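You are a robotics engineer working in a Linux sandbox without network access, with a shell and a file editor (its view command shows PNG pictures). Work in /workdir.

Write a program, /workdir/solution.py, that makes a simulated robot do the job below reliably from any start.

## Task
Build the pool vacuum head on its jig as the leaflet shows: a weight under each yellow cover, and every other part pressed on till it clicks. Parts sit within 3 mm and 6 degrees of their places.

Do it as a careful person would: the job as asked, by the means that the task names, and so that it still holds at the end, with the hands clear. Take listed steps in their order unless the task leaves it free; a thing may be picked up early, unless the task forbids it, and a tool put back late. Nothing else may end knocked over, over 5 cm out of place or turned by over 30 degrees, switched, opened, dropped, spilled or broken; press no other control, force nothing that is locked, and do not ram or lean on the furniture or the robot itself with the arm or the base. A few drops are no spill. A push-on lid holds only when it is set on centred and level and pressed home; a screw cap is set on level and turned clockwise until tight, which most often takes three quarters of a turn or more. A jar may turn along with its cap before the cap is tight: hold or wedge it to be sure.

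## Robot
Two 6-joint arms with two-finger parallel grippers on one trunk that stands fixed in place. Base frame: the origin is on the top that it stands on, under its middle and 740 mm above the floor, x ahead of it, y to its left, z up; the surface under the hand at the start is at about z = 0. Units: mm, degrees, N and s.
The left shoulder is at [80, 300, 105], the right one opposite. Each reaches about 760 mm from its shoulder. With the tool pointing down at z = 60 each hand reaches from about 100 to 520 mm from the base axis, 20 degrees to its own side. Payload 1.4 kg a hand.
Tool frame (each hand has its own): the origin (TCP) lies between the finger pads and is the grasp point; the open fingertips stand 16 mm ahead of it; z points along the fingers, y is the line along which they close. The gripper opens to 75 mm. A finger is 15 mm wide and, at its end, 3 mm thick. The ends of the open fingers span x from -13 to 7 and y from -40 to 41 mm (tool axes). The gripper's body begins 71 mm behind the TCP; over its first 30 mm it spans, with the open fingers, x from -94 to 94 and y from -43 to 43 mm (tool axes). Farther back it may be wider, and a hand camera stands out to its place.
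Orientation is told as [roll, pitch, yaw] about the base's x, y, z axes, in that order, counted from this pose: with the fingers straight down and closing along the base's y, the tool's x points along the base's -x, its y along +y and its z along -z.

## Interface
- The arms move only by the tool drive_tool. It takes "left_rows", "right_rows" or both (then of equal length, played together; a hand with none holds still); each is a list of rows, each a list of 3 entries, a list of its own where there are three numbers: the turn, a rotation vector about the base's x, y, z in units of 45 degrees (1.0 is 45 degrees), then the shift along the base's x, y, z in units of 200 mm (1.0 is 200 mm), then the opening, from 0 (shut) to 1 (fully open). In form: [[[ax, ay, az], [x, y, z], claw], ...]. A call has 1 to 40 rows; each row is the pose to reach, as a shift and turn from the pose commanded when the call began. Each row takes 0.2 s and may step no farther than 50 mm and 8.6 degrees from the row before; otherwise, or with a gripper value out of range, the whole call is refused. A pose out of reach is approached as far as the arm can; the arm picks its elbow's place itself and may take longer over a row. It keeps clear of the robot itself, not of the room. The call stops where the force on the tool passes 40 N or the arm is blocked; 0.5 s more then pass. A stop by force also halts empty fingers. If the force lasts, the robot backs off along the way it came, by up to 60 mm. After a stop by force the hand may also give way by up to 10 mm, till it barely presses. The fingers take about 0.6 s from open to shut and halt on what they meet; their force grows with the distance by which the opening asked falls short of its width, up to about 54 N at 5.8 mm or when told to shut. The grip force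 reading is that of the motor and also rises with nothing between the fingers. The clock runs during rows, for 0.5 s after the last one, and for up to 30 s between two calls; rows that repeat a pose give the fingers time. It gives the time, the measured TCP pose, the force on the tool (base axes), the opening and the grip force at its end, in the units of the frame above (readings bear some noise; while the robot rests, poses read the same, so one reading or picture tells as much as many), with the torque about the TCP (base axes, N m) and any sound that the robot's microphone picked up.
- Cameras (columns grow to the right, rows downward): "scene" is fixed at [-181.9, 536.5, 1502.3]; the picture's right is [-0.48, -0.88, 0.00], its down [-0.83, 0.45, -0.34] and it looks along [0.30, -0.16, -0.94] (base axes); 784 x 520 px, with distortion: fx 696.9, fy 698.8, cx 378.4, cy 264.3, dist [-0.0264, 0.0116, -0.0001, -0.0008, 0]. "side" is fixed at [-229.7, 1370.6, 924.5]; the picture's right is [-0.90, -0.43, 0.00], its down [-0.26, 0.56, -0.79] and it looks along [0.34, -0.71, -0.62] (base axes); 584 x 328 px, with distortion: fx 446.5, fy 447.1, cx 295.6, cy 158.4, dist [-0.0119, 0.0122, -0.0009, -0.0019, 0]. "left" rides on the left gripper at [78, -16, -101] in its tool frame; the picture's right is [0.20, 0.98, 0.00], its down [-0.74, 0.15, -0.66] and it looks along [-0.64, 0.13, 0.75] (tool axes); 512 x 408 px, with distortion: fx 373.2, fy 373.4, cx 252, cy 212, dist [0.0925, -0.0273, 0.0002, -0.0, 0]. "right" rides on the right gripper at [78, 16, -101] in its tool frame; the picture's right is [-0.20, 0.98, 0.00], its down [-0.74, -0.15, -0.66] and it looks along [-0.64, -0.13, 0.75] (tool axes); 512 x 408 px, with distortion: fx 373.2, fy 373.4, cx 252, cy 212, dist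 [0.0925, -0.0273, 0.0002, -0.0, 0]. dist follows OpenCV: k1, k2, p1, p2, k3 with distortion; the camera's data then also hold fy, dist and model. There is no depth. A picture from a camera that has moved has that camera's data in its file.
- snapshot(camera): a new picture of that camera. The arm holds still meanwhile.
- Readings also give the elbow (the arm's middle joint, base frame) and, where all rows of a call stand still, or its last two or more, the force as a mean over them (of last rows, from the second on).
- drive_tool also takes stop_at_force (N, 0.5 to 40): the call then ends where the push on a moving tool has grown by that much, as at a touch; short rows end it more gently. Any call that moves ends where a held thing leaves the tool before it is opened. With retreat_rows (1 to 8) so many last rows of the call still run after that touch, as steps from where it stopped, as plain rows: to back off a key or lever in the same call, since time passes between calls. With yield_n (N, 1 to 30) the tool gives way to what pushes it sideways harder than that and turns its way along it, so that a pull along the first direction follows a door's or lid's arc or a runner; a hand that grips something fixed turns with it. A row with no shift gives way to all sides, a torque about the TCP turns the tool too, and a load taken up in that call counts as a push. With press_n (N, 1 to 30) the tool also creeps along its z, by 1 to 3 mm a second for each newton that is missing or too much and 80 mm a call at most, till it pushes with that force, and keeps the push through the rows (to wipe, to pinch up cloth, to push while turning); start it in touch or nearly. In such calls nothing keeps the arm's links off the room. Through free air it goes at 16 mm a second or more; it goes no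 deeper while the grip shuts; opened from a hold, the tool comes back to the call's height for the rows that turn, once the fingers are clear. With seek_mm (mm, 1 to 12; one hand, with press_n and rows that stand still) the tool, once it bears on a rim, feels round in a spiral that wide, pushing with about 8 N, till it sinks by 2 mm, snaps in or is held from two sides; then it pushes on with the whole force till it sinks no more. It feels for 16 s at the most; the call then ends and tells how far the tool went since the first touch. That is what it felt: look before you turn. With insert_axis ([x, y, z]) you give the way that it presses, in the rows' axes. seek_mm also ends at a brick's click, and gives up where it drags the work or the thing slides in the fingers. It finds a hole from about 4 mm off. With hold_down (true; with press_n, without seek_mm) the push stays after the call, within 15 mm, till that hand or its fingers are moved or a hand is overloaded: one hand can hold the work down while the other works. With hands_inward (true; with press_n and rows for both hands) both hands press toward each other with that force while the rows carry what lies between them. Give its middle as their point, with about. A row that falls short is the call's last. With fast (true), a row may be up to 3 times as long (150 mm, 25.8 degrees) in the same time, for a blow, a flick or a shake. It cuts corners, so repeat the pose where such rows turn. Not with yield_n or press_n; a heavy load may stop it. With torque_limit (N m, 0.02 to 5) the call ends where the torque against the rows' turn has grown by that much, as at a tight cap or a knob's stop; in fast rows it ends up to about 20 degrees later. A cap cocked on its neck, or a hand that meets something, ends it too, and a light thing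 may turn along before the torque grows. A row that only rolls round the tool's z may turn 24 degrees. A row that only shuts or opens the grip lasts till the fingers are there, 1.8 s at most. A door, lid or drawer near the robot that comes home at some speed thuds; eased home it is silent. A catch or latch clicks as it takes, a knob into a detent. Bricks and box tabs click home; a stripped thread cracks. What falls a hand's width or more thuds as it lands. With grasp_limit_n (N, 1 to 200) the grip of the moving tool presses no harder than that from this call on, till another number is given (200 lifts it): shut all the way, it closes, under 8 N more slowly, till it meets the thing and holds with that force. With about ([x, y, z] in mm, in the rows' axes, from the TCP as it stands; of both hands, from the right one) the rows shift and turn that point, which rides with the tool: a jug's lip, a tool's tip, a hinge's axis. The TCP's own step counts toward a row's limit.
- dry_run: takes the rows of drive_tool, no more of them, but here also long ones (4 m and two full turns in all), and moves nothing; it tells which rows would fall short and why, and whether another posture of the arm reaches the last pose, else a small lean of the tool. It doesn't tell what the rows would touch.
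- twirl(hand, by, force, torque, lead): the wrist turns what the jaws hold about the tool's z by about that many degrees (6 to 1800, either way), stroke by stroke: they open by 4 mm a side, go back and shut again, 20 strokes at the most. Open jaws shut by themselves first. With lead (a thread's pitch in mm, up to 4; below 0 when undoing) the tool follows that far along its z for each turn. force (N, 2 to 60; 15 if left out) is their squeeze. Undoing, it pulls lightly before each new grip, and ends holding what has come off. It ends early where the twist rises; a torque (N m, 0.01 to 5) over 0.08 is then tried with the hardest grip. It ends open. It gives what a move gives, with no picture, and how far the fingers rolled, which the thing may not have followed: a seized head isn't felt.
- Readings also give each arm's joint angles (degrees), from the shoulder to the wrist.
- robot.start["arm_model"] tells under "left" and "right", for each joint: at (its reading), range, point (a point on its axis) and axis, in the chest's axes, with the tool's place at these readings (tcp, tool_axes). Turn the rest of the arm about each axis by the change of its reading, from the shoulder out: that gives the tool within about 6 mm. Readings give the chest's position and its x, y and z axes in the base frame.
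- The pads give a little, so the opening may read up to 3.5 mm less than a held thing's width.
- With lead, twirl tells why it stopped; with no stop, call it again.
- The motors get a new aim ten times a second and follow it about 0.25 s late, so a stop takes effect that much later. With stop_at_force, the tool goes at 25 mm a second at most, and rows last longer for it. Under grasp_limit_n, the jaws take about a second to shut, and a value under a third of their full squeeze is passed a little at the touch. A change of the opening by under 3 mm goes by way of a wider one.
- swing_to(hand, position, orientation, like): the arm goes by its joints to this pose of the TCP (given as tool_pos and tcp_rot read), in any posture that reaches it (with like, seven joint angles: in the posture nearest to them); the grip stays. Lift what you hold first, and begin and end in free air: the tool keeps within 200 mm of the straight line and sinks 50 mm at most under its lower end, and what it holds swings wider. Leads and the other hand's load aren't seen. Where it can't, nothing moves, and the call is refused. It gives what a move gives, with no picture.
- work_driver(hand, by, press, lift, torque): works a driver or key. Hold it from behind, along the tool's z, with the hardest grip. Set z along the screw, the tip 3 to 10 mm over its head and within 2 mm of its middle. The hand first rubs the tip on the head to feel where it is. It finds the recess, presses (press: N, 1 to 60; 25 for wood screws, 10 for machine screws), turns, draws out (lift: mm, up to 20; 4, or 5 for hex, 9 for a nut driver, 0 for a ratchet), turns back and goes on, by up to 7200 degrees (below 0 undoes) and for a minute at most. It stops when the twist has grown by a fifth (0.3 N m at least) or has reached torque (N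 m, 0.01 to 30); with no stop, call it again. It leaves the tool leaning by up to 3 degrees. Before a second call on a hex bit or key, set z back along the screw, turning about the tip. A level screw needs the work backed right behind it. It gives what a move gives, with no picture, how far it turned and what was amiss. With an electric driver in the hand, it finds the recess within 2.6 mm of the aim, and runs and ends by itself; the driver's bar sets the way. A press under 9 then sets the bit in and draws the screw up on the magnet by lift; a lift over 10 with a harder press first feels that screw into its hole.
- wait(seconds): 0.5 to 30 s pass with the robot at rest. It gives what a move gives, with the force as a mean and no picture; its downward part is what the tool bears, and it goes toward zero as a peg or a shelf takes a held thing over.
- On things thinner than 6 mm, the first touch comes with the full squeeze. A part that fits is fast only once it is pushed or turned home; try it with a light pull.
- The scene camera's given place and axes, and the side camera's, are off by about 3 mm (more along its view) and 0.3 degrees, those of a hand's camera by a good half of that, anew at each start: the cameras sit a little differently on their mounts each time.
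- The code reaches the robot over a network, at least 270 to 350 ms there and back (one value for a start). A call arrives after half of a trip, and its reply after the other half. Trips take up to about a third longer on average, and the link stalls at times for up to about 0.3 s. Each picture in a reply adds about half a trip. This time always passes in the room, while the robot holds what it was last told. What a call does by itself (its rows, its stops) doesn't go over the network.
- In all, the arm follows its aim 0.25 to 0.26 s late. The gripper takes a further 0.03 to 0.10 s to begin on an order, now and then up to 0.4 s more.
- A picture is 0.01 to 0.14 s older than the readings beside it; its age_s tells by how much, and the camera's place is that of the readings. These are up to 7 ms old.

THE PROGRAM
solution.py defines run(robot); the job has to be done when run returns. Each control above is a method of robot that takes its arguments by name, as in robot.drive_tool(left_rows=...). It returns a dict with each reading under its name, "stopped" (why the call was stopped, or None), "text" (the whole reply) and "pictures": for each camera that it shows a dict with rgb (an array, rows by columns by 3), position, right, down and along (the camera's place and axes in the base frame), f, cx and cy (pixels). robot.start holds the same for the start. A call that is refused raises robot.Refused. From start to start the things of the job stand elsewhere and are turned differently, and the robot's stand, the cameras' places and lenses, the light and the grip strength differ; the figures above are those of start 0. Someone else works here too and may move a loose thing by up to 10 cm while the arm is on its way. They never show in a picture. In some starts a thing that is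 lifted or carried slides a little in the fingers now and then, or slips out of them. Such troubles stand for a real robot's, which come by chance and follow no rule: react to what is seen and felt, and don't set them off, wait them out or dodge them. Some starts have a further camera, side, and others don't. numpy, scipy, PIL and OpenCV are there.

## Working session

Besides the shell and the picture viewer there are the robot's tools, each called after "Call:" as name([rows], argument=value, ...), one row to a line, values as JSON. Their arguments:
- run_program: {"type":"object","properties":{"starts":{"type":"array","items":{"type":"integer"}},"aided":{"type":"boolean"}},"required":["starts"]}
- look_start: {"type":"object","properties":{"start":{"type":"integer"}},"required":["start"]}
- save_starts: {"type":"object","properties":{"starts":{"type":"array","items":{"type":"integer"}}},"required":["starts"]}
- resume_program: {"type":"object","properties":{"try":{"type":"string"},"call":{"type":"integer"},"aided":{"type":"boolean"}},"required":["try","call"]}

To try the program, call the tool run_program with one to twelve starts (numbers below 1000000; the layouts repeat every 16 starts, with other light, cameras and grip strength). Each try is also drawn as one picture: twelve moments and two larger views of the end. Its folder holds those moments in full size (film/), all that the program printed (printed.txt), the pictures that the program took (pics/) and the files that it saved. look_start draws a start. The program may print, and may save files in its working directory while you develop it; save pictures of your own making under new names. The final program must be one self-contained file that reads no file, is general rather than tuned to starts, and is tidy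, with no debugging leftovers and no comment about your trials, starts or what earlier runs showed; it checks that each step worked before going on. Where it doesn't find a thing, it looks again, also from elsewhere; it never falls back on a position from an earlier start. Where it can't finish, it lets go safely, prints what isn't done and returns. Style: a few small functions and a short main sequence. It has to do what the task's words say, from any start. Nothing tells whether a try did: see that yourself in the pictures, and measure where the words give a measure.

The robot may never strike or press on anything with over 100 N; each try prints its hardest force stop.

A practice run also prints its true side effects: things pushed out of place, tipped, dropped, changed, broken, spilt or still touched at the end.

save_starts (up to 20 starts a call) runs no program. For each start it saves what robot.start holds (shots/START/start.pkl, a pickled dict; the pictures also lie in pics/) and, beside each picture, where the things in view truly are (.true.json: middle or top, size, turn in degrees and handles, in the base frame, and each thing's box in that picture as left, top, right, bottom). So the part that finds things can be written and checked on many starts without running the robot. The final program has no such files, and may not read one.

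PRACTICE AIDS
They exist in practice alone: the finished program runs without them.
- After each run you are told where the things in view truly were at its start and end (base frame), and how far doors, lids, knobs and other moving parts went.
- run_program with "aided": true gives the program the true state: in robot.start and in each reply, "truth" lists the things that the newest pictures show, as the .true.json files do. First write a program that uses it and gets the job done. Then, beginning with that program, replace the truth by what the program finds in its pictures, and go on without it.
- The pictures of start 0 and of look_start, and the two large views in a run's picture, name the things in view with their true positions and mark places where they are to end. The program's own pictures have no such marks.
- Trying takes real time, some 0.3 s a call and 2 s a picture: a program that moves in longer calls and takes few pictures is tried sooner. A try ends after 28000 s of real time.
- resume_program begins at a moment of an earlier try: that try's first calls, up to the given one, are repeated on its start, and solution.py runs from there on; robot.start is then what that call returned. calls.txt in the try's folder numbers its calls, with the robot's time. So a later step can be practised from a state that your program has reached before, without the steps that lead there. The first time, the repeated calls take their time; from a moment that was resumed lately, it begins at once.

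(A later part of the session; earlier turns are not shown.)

```bash
cd /workdir; cat src/p1.py src/p2.py
```

```text
"""Builds the pool vacuum head on its jig with the left arm, in the leaflet's order.

The scene camera finds the base plate and the loose parts. The hand camera calibrates the arm
on the plate, guides every grasp and lines each held part up with its seat. Lengths are in mm,
angles in degrees, and poses are 4 x 4 matrices.
"""
import os

os.environ.setdefault('OMP_NUM_THREADS', '1')
os.environ.setdefault('OPENBLAS_NUM_THREADS', '1')

import re
from collections import Counter
from contextlib import suppress
from dataclasses import dataclass
from functools import lru_cache
from itertools import product, repeat

import cv2
import numpy as np
from numpy.linalg import inv, norm
from scipy import fft
from scipy.optimize import least_squares
from scipy.spatial import ConvexHull
from scipy.spatial.transform import Rotation


# ---------------------------------------------------------------- poses

def shift(x=0., y=0., z=0.):
    T = np.tile(np.eye(4), np.broadcast(x, y, z).shape + (1, 1))
    T[..., 0, 3], T[..., 1, 3], T[..., 2, 3] = x, y, z
    return T


def turn(x=0., y=0., z=0.):
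    """The pose turned by a rotation vector."""
    vectors = np.stack(np.broadcast_arrays(x, y, z), -1)
    T = np.tile(np.eye(4), vectors.shape[:-1] + (1, 1))
    matrices = Rotation.from_rotvec(vectors.reshape(-1, 3), degrees=True).as_matrix()
    T[..., :3, :3] = matrices.reshape(vectors.shape + (3,))
    return T


def nudge(v):
    return shift(*v[:3]) @ turn(*v[3:])


def twist(T):
    """Shift and rotation vector of a pose; the inverse of nudge."""
    return np.concatenate([T[..., :3, 3], Rotation.from_matrix(T[..., :3, :3]).as_rotvec(degrees=True)], -1)


def apply(T, points):
    return np.asarray(points, float) @ np.swapaxes(T[..., :3, :3], -1, -2) + (T[:3, 3] if T.ndim == 2 else T[..., None, :3, 3])


def unit(v):
    return v / np.maximum(norm(v, axis=-1, keepdims=True), 1e-9)


def apart(A, B):
    return norm(A[..., :3, 3] - B[..., :3, 3], axis=-1)


def angle(A, B):
    return np.degrees(np.arccos(np.clip(((A[..., :3, :3] * B[..., :3, :3]).sum((-1, -2)) - 1) / 2, -1, 1)))


def belief(*spreads):
    """Information matrix of a pose whose twist is known to within these spreads."""
    return np.diag(1 / np.square(spreads, dtype=float))


ORIGIN = np.eye(4)
DOWN = turn(y=180)


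# ---------------------------------------------------------------- shapes

BLUE, WOOD, YELLOW, STEEL, WHITE, DARK, TABLE, METAL, BLACK = range(9)
PAINT = np.array([[65, 135, 215], [175, 135, 85], [215, 180, 35], [112, 115, 120], [225, 222, 215],
                  [84, 87, 93], [148, 150, 148], [180, 180, 185], [55, 55, 55]], float)


def box(*sides):
    """Corners of a box; each side is a length about zero or a (from, to) pair."""
    return np.array(list(product(*[(-s / 2, s / 2) if np.isscalar(s) else s for s in sides])), float)


def lathe(*profile, axis=2, facets=28):
    """Points of a solid of revolution with this (radius, height) profile."""
    around = np.arange(facets) * 2 * np.pi / facets
    return np.roll([[r * np.cos(a), r * np.sin(a), h] for r, h in profile for a in around], axis + 1, 1)


class Hull:
    """A convex solid. Its edges are sampled as (point, direction, normal, normal)."""

    def __init__(self, points):
        hull = ConvexHull(points)
        self.planes = np.unique(hull.equations.round(5), axis=0)
        self.points = points[hull.vertices]
        self.middle = (points.max(0) + points.min(0)) / 2
        self.radius = norm(points - self.middle, axis=1).max()
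        edges = []
        for face, (corners, neighbours) in enumerate(zip(hull.simplices, hull.neighbors)):
            for k, other in enumerate(neighbours):
                n1, n2 = hull.equations[face, :3], hull.equations[other, :3]
                if other > face and n1 @ n2 < .9999:
                    a, b = points[np.delete(corners, k)]
                    count = max(1, int(norm(b - a) / 2))
                    edges += [[a + (b - a) * (i + .5) / count, unit(b - a), n1, n2] for i in range(count)]
        self.edges = np.array(edges)

    def span(self, origin, rays):
        """Where rays enter and leave the solid, and through which faces."""
        slope = rays @ self.planes[:, :3].T
        t = -(self.planes[:, :3] @ origin + self.planes[:, 3]) / np.where(abs(slope) < 1e-9, 1e-9, slope)
        enter, leave = np.where(slope <= -1e-9, t, -1e9), np.where(slope > -1e-9, t, 1e9)
        return enter.max(1), leave.min(1), enter.argmax(1), leave.argmin(1)


class Shape:
    """Painted convex solids, each given as (paint, points, points of a hole, ...)."""

    def __init__(self, *solids):
        self.solids = [(paint, Hull(body), [Hull(h) for h in holes]) for paint, body, *holes in solids]
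        self.edges = np.concatenate([h.edges for _, body, holes in self.solids for h in [body] + holes])
        self.points = np.concatenate([body.points for _, body, _ in self.solids])
        self.radius = norm(self.points, axis=1).max()

    def cast(self, origin, rays, up):
        """Depth, paint and shading of what each ray hits."""
        depth, paints, shades = np.full(len(rays), 1e9), np.full(len(rays), TABLE), np.ones(len(rays))
        for paint, body, holes in self.solids:
            to = body.middle - origin
            near = np.flatnonzero((rays @ to) ** 2 > to @ to - body.radius ** 2)
            if not len(near):
                continue
            t, end, face, _ = body.span(origin, rays[near])
            shade = .72 + .28 * body.planes[face, :3] @ up
            for hole in holes:
                enter, leave, _, face = hole.span(origin, rays[near])
                through = (enter <= t) & (t < leave)
                t, shade = np.where(through, leave, t), np.where(through, .5 - .2 * hole.planes[face, :3] @ up, shade)
            hit = (0 < t) & (t < end) & (t < depth[near])
            depth[near[hit]], paints[near[hit]], shades[near[hit]] = t[hit], paint, shade[hit]
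        return depth, paints, shades


def trace(scene, origin, rays):
    """Depth, colour, paint and index of what rays hit among (shape, pose) pairs."""
    depth, colour = np.full(len(rays), 1e9), np.tile(PAINT[TABLE], (len(rays), 1))
    paints, which = np.full(len(rays), TABLE), np.full(len(rays), -1)
    for index, (shape, X) in enumerate(scene):
        t, paint, shade = shape.cast(apply(inv(X), origin), rays @ X[:3, :3], X[2, :3])
        hit = t < depth
        depth[hit], paints[hit], which[hit] = t[hit], paint[hit], index
        colour[hit] = PAINT[paint[hit]] * shade[hit, None]
    return depth, colour, paints, which


# ---------------------------------------------------------------- the kit, measured from the middle of the plate's top

PLATE_TOP = 25
POCKETS = [(0, y) for y in (-136, -74, 74, 136)]
WINDOWS = [(x, y) for x in (58, -58) for y in (-145, -50, 50, 145)]
RING, YOKE = (-14, 0), (56, 0)


def clips(x, y, inner, height, slot, floor, foot):
    """A pair of forks that take an axle."""
    solids = []
    for side in (-1, 1):
        solids.append(box(2 * slot, (inner, inner + 6), (0, floor)) * [1, side, 1])
        prong = (slot, 0), (slot, height - 1.8), (slot + 1.4, height), (foot - 2.7, height), (foot, 0)
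        solids += [np.array([[a * end, b * side, z] for a, z in prong for b in (inner, inner + 6)]) for end in (-1, 1)]
    return [(BLUE, solid + [x, y, 0]) for solid in solids]


def plate_shape():
    slab = np.concatenate([lathe((12, -4), (12, 0)) + corner for corner in box(156, 336, (0,))])
    holes = [box(37, 16.4, (-4.01, .01)) + [x, y, 0] for x, y in WINDOWS] + [lathe((15.8, -4.01), (15.8, .01)) + [*RING, 0]]
    ring = lathe((23.5, 0), (23.5, 17.3)), lathe((19.5, 15.9), (20.4, 17.31)), lathe((19.5, -.01), (19.5, 15.91))
    rims = [(BLUE, box(62.2, 34.2, (0, 3.4)) + [x, y, 0], box(58.2, 30.2, (-.01, 3.41)) + [x, y, 0]) for x, y in POCKETS]
    forks = [solid for x, y in WINDOWS for solid in clips(x, y, 8, 16.2, 4.1, 5.6, 12.8)]
    yoke = clips(*YOKE, 12, 22.2, 4.6, 8.6, 14.7)
    return Shape((BLUE, slab, *holes), (BLUE, *[p + [*RING, 0] for p in ring]), *rims, *forks, *yoke)


PLATE = plate_shape()
JIG = Shape((WOOD, box(204, 396, (-25, -12))),
            *[(WOOD, box(x, y, (-12, 2)) * [a, b, 1])
              for x, y in (((90.5, 101), (90, 120)), ((45, 75), (180.5, 192))) for a in (-1, 1) for b in (-1, 1)])
RACK = Shape((WOOD, box(222, 132, (0, 9))))
NEST = Shape((WOOD, box(54, 66, (0, 8))), (WOOD, box(32, 36, (8, 18))))
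LEAFLET = Shape((WHITE, apply(turn(y=-59), box((0, 297), 420, (0, 2)))))
BESIDE_JIG = (RACK, (70, 326)), (NEST, (164, 196)), (LEAFLET, (220, -30))
WALL = Shape((TABLE, box((415, 500), (-900, 900), (-25, 900))))


@dataclass(eq=False)
class Grip:
    """The tool's pose in a part's frame. A grip that does not suit the seat serves to move the part."""
    pose: np.ndarray
    width: float
    cost: float
    suits_seat: bool = True


@dataclass(eq=False)
class Kind:
    """A kind of part. Its frame is at its middle, turned as it sits on the plate."""
    name: str
    shape: Shape
    seats: list         # (x, y, z) on the plate
    twins: np.ndarray   # turns that leave the part as it was
    rests: list         # (turn, yaws) in which it can lie; the first is the one in which it goes on
    grips: list
    entry: float        # height over its seat from which it can touch the plate
    steady: int = 1     # in how many of its rests it may be put down
    rolled: tuple = ()  # further rests to put it down in, which look much like those
    least: float = .45  # likeness under which a find is not believed
    clicks: bool = True

    def twin(self, X, like):
        """The same pose of the part as X, told so that it is turned most like another."""
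        return X @ self.twins[angle(X @ self.twins, like).argmin()]

    def height(self, X):
        return -(self.shape.points @ X[2, :3]).min()


def pinch(x, z, tilt, heading=0):
    """The tool coming down on a point, tilted about the line along which it closes, with its tips 5 mm past it."""
    return turn(z=heading) @ shift(x, 0, z) @ turn(y=tilt) @ DOWN @ shift(z=-11)


def block_grips(length, width, height):
    """The fingertips stay 6 mm above the block's underside. Tilted far back, the camera would not see the seat."""
    levels = {t: 6 - height / 2 + 5 * np.cos(np.radians(t)) + 5.5 * abs(np.sin(np.radians(t))) for t in range(-55, 41, 5)}
    return ([Grip(pinch(x, z, t), width, abs(t) / 8 + abs(x) / 2, t >= -25) for t, z in levels.items() for x in (0, -12, 12)]
            + [Grip(pinch(0, z, t, 90), length, abs(t) / 8 + length ** 3 / 15000, t >= -25) for t, z in levels.items()])


def wheel_grips():
    """A wheel goes on held by its sides, with the fingertips clear of the clips. Far out, it can be had by its rim and axle."""
    tread = [Grip(pinch(0, 0, t, 90) @ shift(z=-back), 38, abs(t) / 12 + back, False)
             for t in range(-120, 121, 4) for back in (0, 4) if abs(t) >= 10 * back]
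    sides = [Grip(turn(y=fine) @ pinch(0, 15.5 - deeper, 0), 14, -deeper, not deeper)
             for fine in (0, 1.3, 2.7) for deeper in (0, 3.5)]
    rim_and_axle = [Grip(pinch(-8.7, 0, -t, 90 + side * yaw) @ shift(y=side * (yaw / 6.5 - 9)), 30, 16, False)
                    for t in range(38, 58, 3) for side in (-1, 1) for yaw in (30, 36, 42, 48)]
    return sides + tread + rim_and_axle


def handle_grips():
    """The handle goes on held between its buttons, and tilted so that the hand camera sees its pin."""
    between_buttons = [Grip(pinch(0, 38, t, h), 28, abs(t - 15) / 5 + abs(h - 90) / 5)
                       for t in (10, 15, 20) for h in (65, 78, 90, 102, 115)]
    on_top = [Grip(pinch(0, 54, t, h), 28, abs(t) / 20, False) for t in range(-60, 61, 10) for h in range(0, 180, 15)]
    below = [Grip(pinch(0, z, side * t, h), 28, 5, False) for z in (15, -15) for h in range(0, 180, 15)
             for side in (-1, 1) for t in range(45, 136, 15)]
    return between_buttons + on_top + below


def both_sides(*profile, facets=28):
    return lathe(*[(r, side * h) for r, h in profile for side in (-1, 1)], axis=1, facets=facets)


HALF, WHOLE = range(0, 180, 15), range(0, 360, 30)
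ENDS = turn(z=[0, 180])
BORE = lathe((15.8, -34), (15.8, 33.51))
WEIGHT = Kind(
    'weight', Shape((STEEL, box(56, 28, 14))),
    seats=[(x, y, 7) for x, y in POCKETS], twins=np.r_[ENDS, ENDS @ turn(x=180)],
    rests=[(ORIGIN, HALF), (turn(x=90), HALF)],
    grips=block_grips(56, 28, 14), entry=4, clicks=False)
COVER = Kind(
    'cover', Shape((YELLOW, np.r_[box(70, 42, (-9, 8)), box(64, 36, (9,))], box(64, 36, (-9.01, 6)))),
    seats=[(x, y, 9) for x, y in POCKETS], twins=ENDS,
    rests=[(ORIGIN, HALF), (turn(x=180), HALF), (turn(x=90), range(0, 360, 15)), (turn(y=90), range(0, 360, 15))], steady=3,
    grips=block_grips(70, 42, 18) + [Grip(pinch(0, 0, t), 42, 10, False) for t in range(-180, 180, 15) if abs(t) >= 60], entry=5)
WHEEL = Kind(
    'wheel', Shape((WHITE, both_sides((19.2, 5), (17.2, 7))), (DARK, both_sides((12, 7.1))),
                   (METAL, both_sides((3.5, 14.7), facets=16))),
    seats=[(x, y, 9) for x, y in WINDOWS], twins=(ENDS[:, None] @ turn(y=np.arange(0, 360, 4))).reshape(-1, 4, 4),
    rests=[(ORIGIN, HALF), (turn(x=60), WHOLE)], steady=2,
    grips=wheel_grips(), entry=24)
CUFF = Kind(
    'hose cuff', Shape((WHITE, lathe((19.2, -12.5), (19.2, 33.5)), BORE), (WHITE, lathe((24.2, -17.5), (24.2, -12.5)), BORE),
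                       (WHITE, lathe((18.5, -33.5), (18.5, -17.5)), BORE)),
    seats=[(*RING, 36.4)], twins=turn(z=np.arange(0, 360, 10)),
    rests=[(ORIGIN, [0]), (turn(y=96), range(0, 360, 20)), (turn(x=180), [0])], steady=2,
    grips=[Grip(pinch(0, 14, t), 38, abs(t) / 10, abs(t) < 70) for t in range(-180, 180, 10)], entry=16)
HANDLE = Kind(
    'handle', Shape((DARK, lathe((13.7, -34.2), (14.7, -32.6), (14.7, 62.3), (13, 66.3))),
                    (BLACK, lathe((10.6, 60), (10.6, 66.5))), (DARK, box(19.7, 22.9, (-67.6, -32.5))),
                    (METAL, both_sides((4, 19.8), facets=16) - [0, 0, 55.3]),
                    (WHITE, both_sides((4, 17.2), facets=16) + [0, 0, 39.3])),
    seats=[(*YOKE, 67.8)], twins=ENDS,
    rests=[(ORIGIN, range(0, 180, 30)), (turn(y=90), range(0, 360, 10)), (turn(y=65), range(0, 360, 10))], steady=2,
    rolled=((turn(y=90) @ turn(z=-30), WHOLE), (turn(y=90) @ turn(z=30), WHOLE)),
    grips=handle_grips(), entry=22, least=.3)
KINDS = WEIGHT, COVER, WHEEL, CUFF, HANDLE


@dataclass(eq=False)
class Part:
    kind: Kind
    pose: np.ndarray
    likeness: float = 1
    found: np.ndarray = None  # where a picture first showed it
    measured: bool = False    # by the hand camera
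    picture: object = None    # the scene camera's last picture of it


# ---------------------------------------------------------------- a height map of the bench

class Relief:
    CORNER, STEP, SIZE = np.array([-500, -600]), 2, (700, 900)

    def __init__(self, things, ground=None):
        self.heights = np.zeros(self.SIZE, np.float32) if ground is None else ground.heights.copy()
        self.widened = {}
        for shape, X in things:
            for _, body, _ in shape.solids:
                corners = np.stack(self.cells(apply(X, body.points)), -1)
                (x0, y0), (x1, y1) = corners.min(0), corners.max(0) + 1
                cells = np.stack(np.meshgrid(range(x0, x1), range(y0, y1), [0], indexing='ij'), -1).reshape(-1, 3)
                sky = apply(X, body.middle) + [0, 0, 1e5]
                rays = unit(cells * self.STEP + [*self.CORNER, 0] - sky)
                enter, leave, _, _ = body.span(apply(inv(X), sky), rays @ X[:3, :3])
                tops = np.where(enter < leave, sky[2] + enter * rays[:, 2], 0).reshape(x1 - x0, y1 - y0)
                self.heights[x0:x1, y0:y1] = np.maximum(self.heights[x0:x1, y0:y1], tops)

    def cells(self, points):
        cells = np.clip(np.rint((points[..., :2] - self.CORNER) / self.STEP).astype(int), 0, np.subtract(self.SIZE, 1))
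        return cells[..., 0], cells[..., 1]

    def at(self, points, radius=0):
        """The greatest height within a radius of each point."""
        if radius not in self.widened:
            cells, cross = int(radius / self.STEP), cv2.getStructuringElement(cv2.MORPH_CROSS, (3, 3))
            square = cv2.dilate(self.heights, np.ones((3, 3)), iterations=round(.4 * cells))
            self.widened[radius] = cv2.dilate(square, cross, iterations=round(.6 * cells))
        return self.widened[radius][self.cells(points)]
```

```bash
cd /workdir; cat src/p6.py
```

```text
# ---------------------------------------------------------------- what is known of the bench

class Bench:
    """The plate and the parts; also where a part was looked for in vain, and tool poses that failed."""

    def __init__(self, camera, plate):
        self.plate = plate
        *boards, self.leaflet = [(shape, find_flat(camera, shape, plate @ shift(*usual, -PLATE_TOP)))
                                 for shape, usual in BESIDE_JIG]
        self.fixtures = [(PLATE, plate), (JIG, plate), *boards]
        self.ground = Relief(self.fixtures)
        self.room = Relief([self.leaflet, (WALL, plate), (ROBOT, ORIGIN)], self.ground)
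        self.loose, self.seated, self.ghosts, self.shunned, self.first_picture = [], [], [], [], camera

    def things(self, without=None):
        return [(part.kind.shape, part.pose) for part in self.loose + self.seated if part is not without]

    def relief(self, without=None):
        return Relief(self.things(without), self.room)

    def around(self, X, without=None):
        """The plate, first, and whatever else may show beside something at X."""
        return self.fixtures + [(shape, Y) for shape, Y in self.things(without) if apart(X, Y) < 220]

    def parts(self, kind):
        return [part for part in self.loose if part.kind is kind]

    def vacant(self):
        """(kind, seat on the plate) of what is still to be fitted, in the leaflet's order."""
        return [(kind, shift(*seat)) for kind in KINDS for seat in kind.seats
                if not any(part.kind is kind and apart(part.pose, self.plate @ shift(*seat)) < 1 for part in self.seated)]

    def missing(self, kind):
        return len(kind.seats) - sum(part.kind is kind for part in self.loose + self.seated)

    def on_plate(self, part):
        return (abs(apply(inv(self.plate) @ part.pose, part.kind.shape.points)[:, :2]) < [88, 178]).all(1).any()

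    def astray(self, part):
        """Whether a part cannot stay where it is: on the plate, or a wheel on its side, which may roll away."""
        return self.on_plate(part) or (part.kind is WHEEL and abs(part.pose[2, 1]) > .5)

    def forget_moved(self, camera):
        """Drops the loose parts at whose place the scene camera's picture differs from its last one,
        and the weights in whose pocket it shows the blue plate."""
        for part in self.loose[:]:
            moved = changed(part.picture or camera, camera, part)
            if moved:
                self.loose.remove(part)
            elif moved is not None:
                part.picture = camera
        for part in self.seated[:]:
            top = apply(part.pose, box(30, 10, (7,)))
            blue = tints(camera.colours(camera.project(top[None])))[1] < -.5
            if part.kind is WEIGHT and blue[0, camera.shows(top)].sum() > 2:
                self.seated.remove(part)

    def take_stock(self, camera, before=None, wanted=None):
        """Adds the likeliest finds in a picture for the parts that are missing. Each vain look tells against a find.
        The cuff has precedence, since its dark bore looks like the handle; a good find of the wanted kind ousts others."""
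        camera.blind_to(apply(self.leaflet[1], np.r_[LEAFLET.points, box((0, 180), 424, (0,))]))
        camera.blind_to(box((-300, -55), (-300, 1000), (0,)))
        finds = list(detect(camera, self.plate, self.ground, list(filter(self.missing, KINDS)), before))
        for part, ghost in product(finds, self.ghosts):
            part.likeness -= .13 * (ghost.kind is part.kind and apart(ghost.found, part.pose) < 15)
        for part in sorted(finds, key=lambda part: -part.likeness - .2 * (part.kind is CUFF)):
            if part.kind is wanted and part.likeness > .6:
                self.loose = [other for other in self.loose if other.kind is wanted or not overlap(camera, part, other)]
            if (part.likeness > part.kind.least and self.missing(part.kind)
                    and not any(overlap(camera, part, other) for other in self.loose + self.seated)):
                self.loose.append(part)

    def free_spots(self, kind, without=None, count=3):
        """Bare places on the table that have room for a part, within easy reach and well apart."""
        bearings, radii = np.arange(-55, 95, 3), np.arange(230, 440, 15)
        places = (BASE @ turn(z=bearings)[:, None] @ shift(radii, 0, -BASE[2, 3])).reshape(-1, 4, 4)
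        relief, spots = self.relief(without), []
        room = sum(relief.at(places[:, :3, 3], int(kind.shape.radius) + extra) < 1 for extra in (8, 24, 44))
        merit = room - abs(apart(places, BASE) - 370) / 400 - np.exp(-places[:, 0, 3] / 80)
        for index in np.argsort(-merit):
            if room[index] and all(apart(places[index], spot) > 70 for spot in spots):
                spots.append(shift(*places[index, :3, 3]))
        return spots[:count]

    def resting_poses(self, kind, without=None):
        """Poses in which a part could be put down on the table."""
        poses = [spot @ shift(z=kind.height(rest)) @ turn(z=yaw) @ rest for spot in self.free_spots(kind, without)
                 for rest, yaws in (*kind.rests[:kind.steady], *kind.rolled) for yaw in yaws]
        return np.reshape(poses, (-1, 4, 4))


# ---------------------------------------------------------------- planning

HOVER = 45     # the hand comes straight down from this height to wherever it takes or leaves a part
REGRASP = 14   # what it costs to put a part down and take it anew
CRAMPED = 60   # and to work where the hand may brush against something
SKEWS = [(0, yaw) for yaw in (0, -13, 13, -26, 26)]  # lean and yaw that the closing jaws take out of a part
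WHEEL_SKEWS = list(product((0, -10, -19, -27), (0, -8, 8, -16, 16)))
TUCKED = inverse(shift(360, 300, 220) @ turn(y=-35) @ DOWN)[1:]
LOOKOUTS = np.r_[-140, inverse(shift(460, 300, 220) @ turn(y=-35) @ DOWN)[1:]], np.r_[45, TUCKED]


def tightness(arm, relief, q, widths, tolerance):
    """What it costs that there is little room around the hand in these postures."""
    costs, tight = np.zeros(len(q)), np.arange(len(q))
    for slack, margin, cost in (20, 8, 1.5), (14, 2, 6.5), (8, 0, CRAMPED), (3, -2, np.inf):
        if len(tight):
            room = arm.clearance(q[tight], np.minimum(widths[tight] + slack, 75), relief, margin)
            tight = tight[room < min(margin, 0) - tolerance]
            costs[tight] = cost
    return costs


def effort(arm, bench, relief, tools, widths, tolerance=0):
    """What it costs to come down to each tool pose with a part of that width; infinite where that cannot be."""
    costs, widths = np.full(tools.shape[:-2], np.inf), np.broadcast_to(widths, tools.shape[:-2])
    able = (tools[..., 2, 2] < -.4) & (abs(tools[..., 2, 1]) < .45) & (widths < 72)
    if able.any():
        q = arm.calibration.joints(tools[able])
        over = raised(q, HOVER)
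        fine = (leeway(q) > 3) & (apart(forward(over), shift(z=HOVER) @ forward(q)) < 16)
        able[able.copy()], q, over = fine, q[fine], over[fine]
    if able.any():
        costs[able] = tightness(arm, relief, q, widths[able], tolerance)
        fine = np.isfinite(costs[able])
        able[able.copy()], q, over = fine, q[fine], over[fine]
    if able.any():
        T = tools[able]
        blocked = np.where(arm.clearance(over, np.minimum(widths[able] + 8, 75), relief, .5) < -3, np.inf, 0)
        strain = abs(q[:, 5]) / 100 + np.exp((46 - q[:, 2]) / 7) + 6 * np.exp(-leeway(q) / 10) + 4 * np.exp(-leeway(over) / 4)
        slant = 4 * np.arccos(-T[:, 2, 2].clip(-1, 1)) + 10 * abs(T[:, 2, 1])
        failed = sum(12 * np.exp(-(norm((T - bad)[:, :2, 3], axis=1) / 20) ** 2 - (angle(T, bad) / 15) ** 2)
                     for bad in bench.shunned)
        costs[able] += blocked + strain + slant + failed
    return costs


def skewed(X, skew, tool):
    """X, turned by a rotation vector about the point that a tool pinches."""
    pivot = shift(*np.moveaxis(tool @ [0, 0, 11, 1], -1, 0)[:3])
    return pivot @ turn(*skew) @ inv(pivot) @ X


def grip_costs(arm, bench, relief, kind, X, skew=(0, 0, 0), coarse=False):
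    """The cost and the tool's pose of each grip on a part at X."""
    twins = kind.twins[::3 if coarse and len(kind.twins) > 4 else 1]
    tools = X @ twins[:, None] @ np.array([grip.pose for grip in kind.grips])
    tools = skewed(tools, skew, tools)
    costs = effort(arm, bench, relief, tools, [grip.width + norm(skew) / 2 for grip in kind.grips])
    costs[(tools @ [0, 0, 16, 1])[..., 2] + HOVER - 10 < apply(X, kind.shape.points)[:, 2].max()] = np.inf
    best = costs.argmin(0), np.arange(len(kind.grips))
    return costs[best] + [grip.cost / 2 for grip in kind.grips], tools[best]


@dataclass
class Move:
    cost: float
    part: Part
    grip: Grip
    tool: np.ndarray
    skew: np.ndarray  # rotation vector by which the closing jaws turn the part
    onward: np.ndarray
    stops: np.ndarray

    @property
    def stop(self):
        """Where the part is put down on the way, or None."""
        return None if self.stops is None else self.stops[self.part.kind.grips.index(self.grip)]

    @property
    def width(self):
        return self.grip.width + norm(self.skew) / 2


def best_pick(arm, bench, part, onward, stops=None):
    """The best way to take a part, given for each grip what it costs from there on and where it stops.
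    On its way to the table a part may be taken askew, and a wheel also leaning."""
    moves, relief, rolling = [], bench.relief(part), unit(np.cross([0, 0, 1], part.pose[:3, 1]))[:2]
    rolling *= np.sign(rolling @ (part.pose - BASE)[:2, 3])
    for lean, yaw in [(0, 0)] if stops is None else WHEEL_SKEWS if part.kind is WHEEL else SKEWS:
        skew, extra = np.r_[lean * rolling, yaw], abs(yaw) / 2 + abs(lean) / 2
        if all(move.cost > onward.min() + extra for move in moves) or not moves:
            costs, tools = grip_costs(arm, bench, relief, part.kind, part.pose, skew)
            g = (costs + onward).argmin()
            moves.append(Move(costs[g] + onward[g] + extra, part, part.kind.grips[g], tools[g], skew, onward, stops))
    return min(moves, key=lambda move: move.cost)


def plan(arm, bench, parts, seat, aside=False):
    """The best first move on the way of one of the parts to a seat; aside, it is one to the table."""
    kind, only = parts[0].kind, parts[0] if len(parts) == 1 else None
    relief = bench.relief(only)
    direct = grip_costs(arm, bench, bench.room if aside else relief, kind, seat)[0]
    direct[[not grip.suits_seat for grip in kind.grips]] = np.inf
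    moves = [best_pick(arm, bench, part, direct + (np.inf if aside else 0)) for part in parts]
    if min(move.cost for move in moves) > REGRASP + 4 and len(poses := bench.resting_poses(kind, None if aside else only)):
        resting, onward = np.array([grip_costs(arm, bench, relief, kind, X, coarse=True)[0] for X in poses]), direct
        for _ in range(3):
            via = resting + REGRASP + (resting + onward).min(1, keepdims=True)
            onward = np.minimum(direct, via.min(0))
        moves += [best_pick(arm, bench, part, via.min(0), poses[via.argmin(0)]) for part in parts]
    return min(moves, key=lambda move: move.cost)


def next_move(arm, bench, kind, seat):
    """Takes stray parts first, from the farthest on, and clears away what keeps the hand from the parts or from their seat."""
    def aside(part):
        return plan(arm, bench, [part], bench.plate @ shift(*part.kind.seats[-1]), aside=True)

    def distance(other):
        return min(apart(other.pose, X) for X in (seat, *[part.pose for part in parts]))

    def cost_without(other):
        bench.loose.remove(other)
        cost = plan(arm, bench, parts, seat).cost
        bench.loose.append(other)
        return cost

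    parts = bench.parts(kind)
    for part in sorted(filter(bench.astray, bench.loose), key=lambda part: -apart(part.pose, BASE)):
        move = plan(arm, bench, [part], seat) if part.kind is kind else aside(part)
        if move.cost < (np.inf if bench.on_plate(part) else 2 * CRAMPED):
            return move
    best = plan(arm, bench, parts, seat)
    if best.cost > CRAMPED:
        near = [other for other in sorted(bench.loose, key=distance) if other not in parts and distance(other) < 220]
        eased = {other: cost_without(other) for other in near}
        for other in sorted(eased, key=eased.get):
            if eased[other] < best.cost - 25 and (move := aside(other)).cost < best.cost:
                return move
    return best


def raised(q, height):
    """The posture with the hand that much higher, as nearly as the joints allow."""
    return within_limits(inverse(shift(z=height) @ forward(q)), np.minimum(q[..., 2], 42)) if height else q


def travel(arm, bench, goal):
    """Goes to a posture by the shortest way that passes well clear of everything."""
    start, relief, best = arm.joints, bench.relief(), (np.inf, None, None)
    opening = arm.gap if arm.held else arm.opening
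    ends = [[raised(q, height) for height in (0, 45, 100, 170)] for q in (start, goal)]
    ways = [[start, a, b, goal] for a, b in product(*ends)]
    ways += [[start, a, np.r_[a[0], bent], np.r_[b[0], bent], b, goal]
             for a, b in product(*ends) for bent in (a[1:], b[1:], TUCKED)]
    for way in sorted(ways, key=lambda way: len(between(way, 1.5))):
        q = between(way, 1.5)
        if len(q) > best[0]:
            break
        near, wide = (arm.clearance(q, opening, relief, margin) for margin in (.5, 22))
        cost = len(q) + 15 * np.clip(1 - wide / 22, 0, 1).sum() + 300 * (near < 0).sum()
        if cost < best[0]:
            best = cost, way, near
    _, way, near = best
    if near.min() < min(-3, near[0] - 3):
        raise Setback('no free way')
    arm.follow(way[1:])


def viewpoint(arm, bench, target, distance):
    """A posture from which the hand camera looks down steeply on a point, from about this distance; or None."""
    azimuth = np.degrees(np.arctan2(*(target - BASE[:3, 3])[1::-1]))
    choices = product(range(-60, 31, 10), range(-40, 41, 10), range(-110, 111, 20), (1, 1.2, 1.5, 1.9))
    pitch, roll, spin, farther = np.array(list(choices)).T
    turns = turn(z=azimuth) @ turn(y=pitch) @ turn(x=roll) @ turn(z=spin) @ DOWN
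    cameras = turns @ MOUNT
    lines = cameras[:, :3, :3] @ unit(np.array([0, -.2, 1]))
    q = arm.calibration.joints(shift(*(target - distance * farther[:, None] * lines - cameras[:, :3, 3]).T) @ turns)
    costs = abs(lines[:, 2] + .87) + farther / 4 + np.exp((28 - q[:, 2]) / 10) + abs(roll) / 400 + abs(spin) / 2000
    able, relief = np.flatnonzero(leeway(q) > 5), bench.relief()
    able = able[arm.clearance(q[able], 75, relief, 14) > 15]
    if not len(able):
        return None
    costs[able] += .3 * (arm.clearance(q[able], 75, relief, 50) < 0)
    return q[able[costs[able].argmin()]]
```

```bash
cd /workdir; cat src/p7.py
```

```text
# ---------------------------------------------------------------- looking

# x, y, z from the plate's middle, yaw, pitch, roll
PLATE_VIEWS = ((0, -20, 110, 0, 3, 0), (-20, 100, 100, 75, 10, 0), (0, -60, 90, 60, 10, -5), (20, -60, 120, -10, -12, 10),
               (5, -110, 100, -70, 20, 5), (-10, 20, 100, -75, 22, -4), (0, 130, 100, -50, 15, 0), (10, 60, 80, 20, 10, -12))


def belief_along(frame, X, *spreads):
    """A belief about X whose spreads are given along the axes of another frame."""
    axes = np.kron(np.eye(2), frame[:3, :3].T @ X[:3, :3])
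    return axes.T @ belief(*spreads) @ axes


def find_bench(arm):
    """Lifts the arm out of the scene camera's way, and finds the plate and what lies around it."""
    arm.follow([np.r_[arm.joints[0], TUCKED]])
    for lookout in LOOKOUTS * 2:
        arm.follow([lookout])
        camera = arm.look_from('scene')
        plate = find_plate(camera, shift(300, 350, PLATE_TOP), 210)
        plate, score = fit(camera, PLATE, plate, belief(10, 10, .1, .1, .1, 3), [(JIG, plate)], (5, 3, 2))
        if score > .3:
            bench = Bench(camera, plate)
            bench.take_stock(camera, bench.first_picture)
            return bench
    raise Setback('the base plate was not found')


def sight_camera(arm, bench):
    """The hand camera's true pose, from a picture of the plate."""
    camera = arm.look()
    for _, finger, _ in fingers(75).solids:
        camera.blind_to(apply(arm.tool, finger.points))
    seen = find_plate(camera, bench.plate, 45)
    seen, score = fit(camera, PLATE, seen, belief(20, 20, 8, 3, 3, 5), [(JIG, seen), *bench.things()], (20, *FROM_AFAR))
    if score <= .45:
        raise Setback('the plate is not seen well')
    return bench.plate @ inv(seen) @ camera.pose


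def calibrate(arm, bench):
    """Learns from views of the plate where the hand truly is."""
    sights = []
    for x, y, z, yaw, pitch, roll in PLATE_VIEWS:
        q = arm.calibration.joints(shift(*bench.plate[:3, 3] + [x, y, z]) @ turn(z=yaw) @ turn(y=pitch) @ turn(x=roll) @ DOWN)
        if leeway(q) < 2 or arm.clearance(q, 75, bench.relief(), 22) < 15:
            continue
        with suppress(Setback):
            travel(arm, bench, q)
            camera = sight_camera(arm, bench)
            sights.append((arm.joints, camera))
            arm.calibration = Calibration.solve(sights)
    if len(sights) < 3:
        raise Setback('too few clear views of the plate')


def measure(arm, bench, part):
    """Corrects a loose part's pose by the hand camera: finely if that has seen it there, else by a search."""
    camera, kind = arm.look(), part.kind

    def best_fit(guesses, *spreads):
        fits = [fit(camera, kind.shape, X, belief_along(ORIGIN, X, *spreads), bench.around(X, part), FROM_AFAR)
                for X in guesses]
        return max(fits, key=lambda found: found[1] - apart(found[0], part.pose) / 200)

    X, score = part.pose, 0
    if part.measured:
        across = (0, 0), (-4, 0), (4, 0), (0, -4), (0, 4)
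        X, score = best_fit([shift(*camera.pose[:3, :2] @ step) @ part.pose for step in across], 1.2, 1.2, 1.2, 1.5, 1.5, 2)
    if score < .55:
        finds = search(camera, kind, part.pose[:3, 3], 18 + kind.shape.radius / 2, bench.ground)[:3]
        guesses, rolls = [part.pose] + [Y for _, Y in finds], (0, -35, 35) if kind is HANDLE else (0,)
        found = best_fit([Y @ turn(z=roll) for Y in guesses for roll in rolls], 10, 10, 3, 4, 4, 10)
        if found[1] > score + .1:
            X, score = found
    if score < (.3 if kind is HANDLE and X[2, 2] < .9 else .33 if part.measured else .43):
        bench.loose.remove(part)
        bench.ghosts += [part] * (part.found is not None)
        raise Setback(f'the {kind.name} is not where it was seen')
    part.pose, part.measured = kind.twin(X, part.pose), True


def face(arm, bench, target, distance):
    """Points the hand camera at a place, if it can."""
    q = viewpoint(arm, bench, target, distance)
    if q is not None:
        arm.opening = 75
        travel(arm, bench, q)
    return q is not None


def inspect(arm, bench, part):
    """Has a close look at a part, unless it had one; tells whether it did."""
    if not part.measured and face(arm, bench, part.pose[:3, 3], 150 + 1.7 * part.kind.shape.radius):
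        measure(arm, bench, part)
        return True
    return False


def sweep(arm, bench, kind):
    """Goes over the bench with the hand camera till a close look shows a part of this kind."""
    for azimuth, radius in product((60, 35, 10, -15, -40, -65, 85), (260, 400, 560)):
        with suppress(Setback):
            if face(arm, bench, apply(BASE @ turn(z=azimuth), [radius, 0, -90]), 320):
                bench.take_stock(arm.look(), wanted=kind)
            if any(inspect(arm, bench, part) for part in bench.parts(kind)):
                return
    bench.ghosts.clear()


def survey(arm, bench):
    """Brings the bench up to date, looking from elsewhere as long as parts are missing."""
    travel(arm, bench, LOOKOUTS[0])
    camera = arm.look_from('scene')
    bench.forget_moved(camera)
    bench.take_stock(camera, bench.first_picture)
    if any(map(bench.missing, KINDS)):
        travel(arm, bench, LOOKOUTS[1])
        bench.take_stock(arm.look_from('scene'))
    kind, _ = bench.vacant()[0]
    if not bench.parts(kind):
        sweep(arm, bench, kind)
    for part in bench.loose:
        if part.kind is HANDLE or bench.on_plate(part):
            inspect(arm, bench, part)


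def choose(arm, bench, kind, seat):
    """The next move. Before it takes a roundabout way or gives up, it has a close look at the parts in question."""
    while bench.parts(kind):
        move = next_move(arm, bench, kind, seat)
        if move.cost < np.inf and bench.astray(move.part):
            return move
        hindered = move.cost > CRAMPED or move.part.kind is not kind
        doubtful = [move.part, *bench.parts(kind)] if hindered else [] if move.stop is None else [move.part]
        if not any(inspect(arm, bench, part) for part in doubtful):
            if move.cost < np.inf:
                return move
            for part in doubtful:
                part.measured = False
            raise Setback(f'no way to take a {kind.name} to its seat')
    raise Setback(f'no {kind.name} found')


def sight_held(arm, bench, camera):
    """Corrects the held part's pose, as it may have slid in the fingers; tells whether it is seen well."""
    held, tool = arm.held, arm.tool
    shape, scenery = held.kind.shape, bench.around(tool)

    def fit_slid(x, z, swing):
        X = tool @ shift(x, 0, z + 11) @ turn(y=swing) @ shift(z=-11) @ held.pose
        return fit(camera, shape, X, belief_along(tool, X, 5, 1.2, 5, 2.5, 8, 2.5), scenery, FROM_AFAR)

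    X = tool @ held.pose
    X, score = fit(camera, shape, X, belief_along(tool, X, .7, .7, .5, .7, .5, .7), scenery, (5, 3, 2))
    slides = product((0, -9, 9), (0, -7, 7), (0, -16, 16)) if score < .5 else [(0, 0, 0)]
    slid = max((fit_slid(*slide) for slide in slides), key=lambda found: found[1])
    if slid[1] > score + .08:
        X, score = slid
    if score > .3:
        held.pose = inv(tool) @ X
    return score > .3


def sight_plate(bench, camera, kind, X):
    """The plate's pose in a picture that also shows a part at X, and how well it fits."""
    return fit(camera, PLATE, bench.plate, belief(4, 4, 3, 1, 1, 1.5), [(kind.shape, X), *bench.around(X)[1:]], FROM_AFAR)


def seen_seated(arm, bench, part, seat):
    """Whether the hand camera shows a part in its seat."""
    camera = arm.look()
    X, score = fit(camera, part.kind.shape, part.pose, belief(4, 4, 3, 4, 4, 4), bench.around(part.pose, part))
    seat = sight_plate(bench, camera, part.kind, X)[0] @ seat
    return score > .3 and apart(X, seat) < 2.6 and angle(part.kind.twin(X, seat), seat) < (6 if part.kind.clicks else 3.5)


def review(arm, bench):
    """If fewer catches clicked than parts are fitted, those that two looks show out of their seats count as loose."""
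    fitted = [part for part in bench.seated if part.kind.clicks]
    for part in fitted if arm.catches < len(fitted) else []:
        if all(face(arm, bench, part.pose[:3, 3], distance) and not seen_seated(arm, bench, part, inv(bench.plate) @ part.pose)
               for distance in (170, 220)):
            bench.seated.remove(part)
            bench.loose.append(part)
    arm.catches = sum(part.kind.clicks for part in bench.seated)


def sight_seat(arm, bench):
    """Finds the held part and the plate in one picture; corrects the one's pose and gives the other's."""
    camera = arm.look()
    seen = sight_held(arm, bench, camera)
    plate, score = sight_plate(bench, camera, arm.held.kind, arm.tool @ arm.held.pose)
    if not seen or score < .3:
        raise Setback(f'the {arm.held.kind.name} or its seat is not seen well')
    return plate


# ---------------------------------------------------------------- handling

def hover(arm, bench, tool):
    arm.purpose = [tool]
    travel(arm, bench, raised(arm.calibration.joints(tool), HOVER))


def widest_opening(arm, relief, tool, width):
    q, openings = arm.calibration.joints(tool), np.minimum(width + np.array([24, 16, 8, 5]), 75)
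    free = (opening for margin in (2, 0) for opening in openings[:3] if arm.clearance(q, opening, relief, margin) > 0)
    return next(free, openings[3])


def prepare(arm, bench, move):
    """Plans a move anew for the part as it is known now, and sets the opening. Near the arm's base, the drive has to agree."""
    for _ in range(20):
        move = best_pick(arm, bench, move.part, move.onward, move.stops)
        if move.cost == np.inf:
            break
        arm.opening = widest_opening(arm, bench.relief(move.part), move.tool, move.width)
        q = arm.calibration.joints(move.tool)
        if apart(move.tool, BASE) > 210 or arm.allowed([raised(q, 150), raised(q, HOVER), q]):
            return move
        bench.shunned.append(move.tool)
    raise Setback(f'the {move.part.kind.name} cannot be taken as it lies')


def close_in(arm, bench, move):
    """Brings the fingertips just over a part and looks, till it is where it was thought to be; gives the final move."""
    part, planned_for = move.part, None
    for attempt in range(4):
        if planned_for is None:
            move, planned_for = prepare(arm, bench, move), part.pose
            hover(arm, bench, move.tool)
            over = shift(z=apply(part.pose, part.kind.shape.points)[:, 2].max() + 8 - apply(move.tool, [0, 0, 16])[2])
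        arm.settle(over @ move.tool, 1)
        before = part.pose
        measure(arm, bench, part)
        move.tool = part.pose @ inv(before) @ move.tool
        if apart(planned_for, part.pose) > 15 or angle(planned_for, part.pose) > 20:
            planned_for = None
        elif apart(before, part.pose) < 4 + 2 * attempt:
            arm.settle(over @ move.tool, 1)
            return move
    raise Setback(f'the {part.kind.name} lies otherwise than it seemed')


def pick(arm, bench, move):
    """Takes a part after two looks at it, and gives the move as it turned out."""
    part, name = move.part, move.part.kind.name
    move = prepare(arm, bench, move)
    if (move.tool @ MOUNT)[2, 2] < -.53:
        hover(arm, bench, move.tool)
        measure(arm, bench, part)
    else:
        inspect(arm, bench, part)
    move = close_in(arm, bench, move)
    if norm(arm.settle(move.tool)) > 4:
        raise Setback(f'the fingers do not get down beside the {name}')
    arm.set_jaws(*np.arange(arm.opening - 4, move.grip.width - 4, -4), 0)
    bench.loose.remove(part)
    if not move.grip.width - 5 < arm.gap < move.width + 4:
        raise Setback(f'the fingers missed the {name}')
    pose = inv(arm.tool) @ skewed(part.pose, move.skew, arm.tool)
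    arm.held, arm.held_width = Part(part.kind, shift(y=(inv(move.grip.pose) - pose)[1, 3]) @ pose), arm.gap
    arm.move(shift(z=HOVER) @ arm.tool)
    return move


def landing(arm, bench, poses, steadiness=0):
    """The best tool pose that brings the held part to one of these poses; steadiness favours the present turn."""
    twins = arm.held.kind.twins[::3 if len(poses) > 1 and len(arm.held.kind.twins) > 4 else 1]
    tools = (np.reshape(poses, (-1, 1, 4, 4)) @ twins @ inv(arm.held.pose)).reshape(-1, 4, 4)
    relief = bench.relief()
    roomy, brushing = (effort(arm, bench, relief, tools, min(arm.gap, 70), tolerance) for tolerance in (0, 3))
    costs = np.minimum(roomy, brushing + 15) + steadiness * angle(tools, arm.tool)
    if not np.isfinite(costs).any():
        raise Setback(f'the {arm.held.kind.name} cannot be placed as it is held')
    return tools[costs.argmin()]


def lower(arm, goal, height, lag):
    """Goes down from a height over the goal till a click, or till the hand stays this far behind; gives the height aimed at."""
    while not arm.clicked and height > -12:
        height -= 1.5
        miss = arm.move(shift(z=height) @ goal)
        if -miss[2] > lag:
            break
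        if height > arm.held.kind.entry:
            arm.lead += np.clip(.7 * miss, -1, 1) * [1, 1, .5]
    return height


def wiggle(arm):
    """Feels round in a small spiral, so that a part that bears on a rim slips in."""
    arm.play([shift(k / 9 * np.cos(k), k / 9 * np.sin(k)) @ arm.command for k in range(1, 23)] + [arm.command])


def let_go(arm, bench):
    """Opens gently and rises; gives the part that was left."""
    part, arm.held = Part(arm.held.kind, arm.tool @ arm.held.pose), None
    arm.set_jaws(arm.gap - 1, arm.gap + 3, widest_opening(arm, bench.relief(), arm.tool, arm.gap + 2))
    arm.move(shift(z=HOVER) @ arm.tool)
    return part


def put_down(arm, bench, poses):
    hover(arm, bench, landing(arm, bench, poses))
    sight_held(arm, bench, arm.look())
    goal = landing(arm, bench, poses, .1)
    if angle(goal, arm.tool) > 10 or apart(goal, arm.tool) > HOVER + 20:
        hover(arm, bench, goal)
    arm.settle(shift(z=7) @ goal, 1)
    arm.clicked = False
    arm.move(shift(z=lower(arm, goal, 7, 1.8) + 1.5) @ goal)
    bench.loose.append(let_go(arm, bench))


def line_up(arm, bench, seat):
    """Brings the held part just over its seat till two looks agree; gives the tool pose that seats it."""
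    plate = sight_seat(arm, bench)
    goal = plate @ inv(bench.plate) @ landing(arm, bench, [bench.plate @ seat], .1)
    if angle(goal, arm.tool) > 10:
        hover(arm, bench, goal)
    for _ in range(4):
        arm.settle(shift(z=arm.held.kind.entry + 7) @ goal, 1)
        goals = sight_seat(arm, bench) @ seat @ arm.held.kind.twins @ inv(arm.held.pose)
        before, goal = goal, goals[angle(goals, goal).argmin()]
        if norm((goal - before)[:2, 3]) < 1.5 and angle(goal, before) < 2.5:
            break
    return goal


def press_home(arm, goal):
    """Lowers the held part into its seat, rim by rim; tells whether it clicked or, if it has no catch, sank."""
    kind = arm.held.kind
    arm.clicked, height = False, kind.entry + 7
    for _ in range(3):
        height = lower(arm, goal, height, 2.8 if kind.clicks else 2)
        if not arm.clicked:
            wiggle(arm)
        *off, proud = (arm.tool - goal)[:3, 3]
        if arm.clicked or proud < 9 or proud > height + 2:
            break
    if not kind.clicks:
        return proud < 2.6 and norm(off) < 3
    lower(arm, goal, height, 7 if proud < 9 else 4)
    return arm.clicked


def insert(arm, bench, seat):
    kind = arm.held.kind
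    hover(arm, bench, landing(arm, bench, [bench.plate @ seat]))
    for _ in range(3):
        goal = line_up(arm, bench, seat)
        if press_home(arm, goal):
            arm.move(shift(z=-2 if kind.clicks else 0) @ arm.tool)
            part = let_go(arm, bench)
            if not (arm.clicked if kind.clicks else seen_seated(arm, bench, part, seat)):
                bench.loose.append(part)
                raise Setback(f'the {kind.name} does not sit in its seat')
            bench.seated.append(Part(kind, bench.plate @ seat))
            return
        arm.move(shift(z=kind.entry + 15) @ goal)
    raise Setback(f'the {kind.name} does not go home')


def recover(arm, bench):
    """Lifts the hand, and puts down what it holds: steadily if it can, else as it hangs."""
    bench.shunned += arm.purpose
    with suppress(Setback):
        if not arm.held and not arm.opening:
            arm.set_jaws(arm.gap + 10)
        arm.move(shift(z=HOVER) @ arm.tool)
    with suppress(Setback):
        if arm.held:
            put_down(arm, bench, bench.resting_poses(arm.held.kind))
    with suppress(Setback):
        if arm.held:
            kind, hanging = arm.held.kind, DOWN @ shift(*-arm.held.pose[:3, 3]) @ arm.held.pose
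            put_down(arm, bench, [spot @ shift(z=kind.height(hanging) + 8) @ hanging for spot in bench.free_spots(kind)])


# ---------------------------------------------------------------- the job

def advance(arm, bench):
    """One move: a part to the next seat, or to the table on its way there."""
    if arm.held:
        raise Setback(f'the {arm.held.kind.name} is still in the hand')
    arm.purpose = []
    survey(arm, bench)
    kind, seat = bench.vacant()[0]
    move = pick(arm, bench, choose(arm, bench, kind, bench.plate @ seat))
    if move.stop is None:
        insert(arm, bench, seat)
        review(arm, bench)
    else:
        put_down(arm, bench, [move.stop])


def assemble(arm, bench):
    """Goes on till all seats are filled, or thirty moves in a row have filled none."""
    best = idle = 0
    while bench.vacant() and idle < 30:
        try:
            advance(arm, bench)
        except Setback as why:
            print(f'Trying again: {why}.')
            recover(arm, bench)
        best, idle = (len(bench.seated), 0) if len(bench.seated) > best else (best, idle + 1)


def run(robot):
    arm = Arm(robot)
    try:
        bench = find_bench(arm)
        calibrate(arm, bench)
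    except Setback as why:
        print(f'Nothing is built: {why}.')
        return
    assemble(arm, bench)
    with suppress(Setback):
        travel(arm, bench, LOOKOUTS[0])
    left = Counter(kind.name for kind, _ in bench.vacant())
    undone = ', '.join(f'{count} x {name}' for name, count in left.items())
    print(f'Not fitted: {undone}.' if undone else 'The vacuum head is built.')
```

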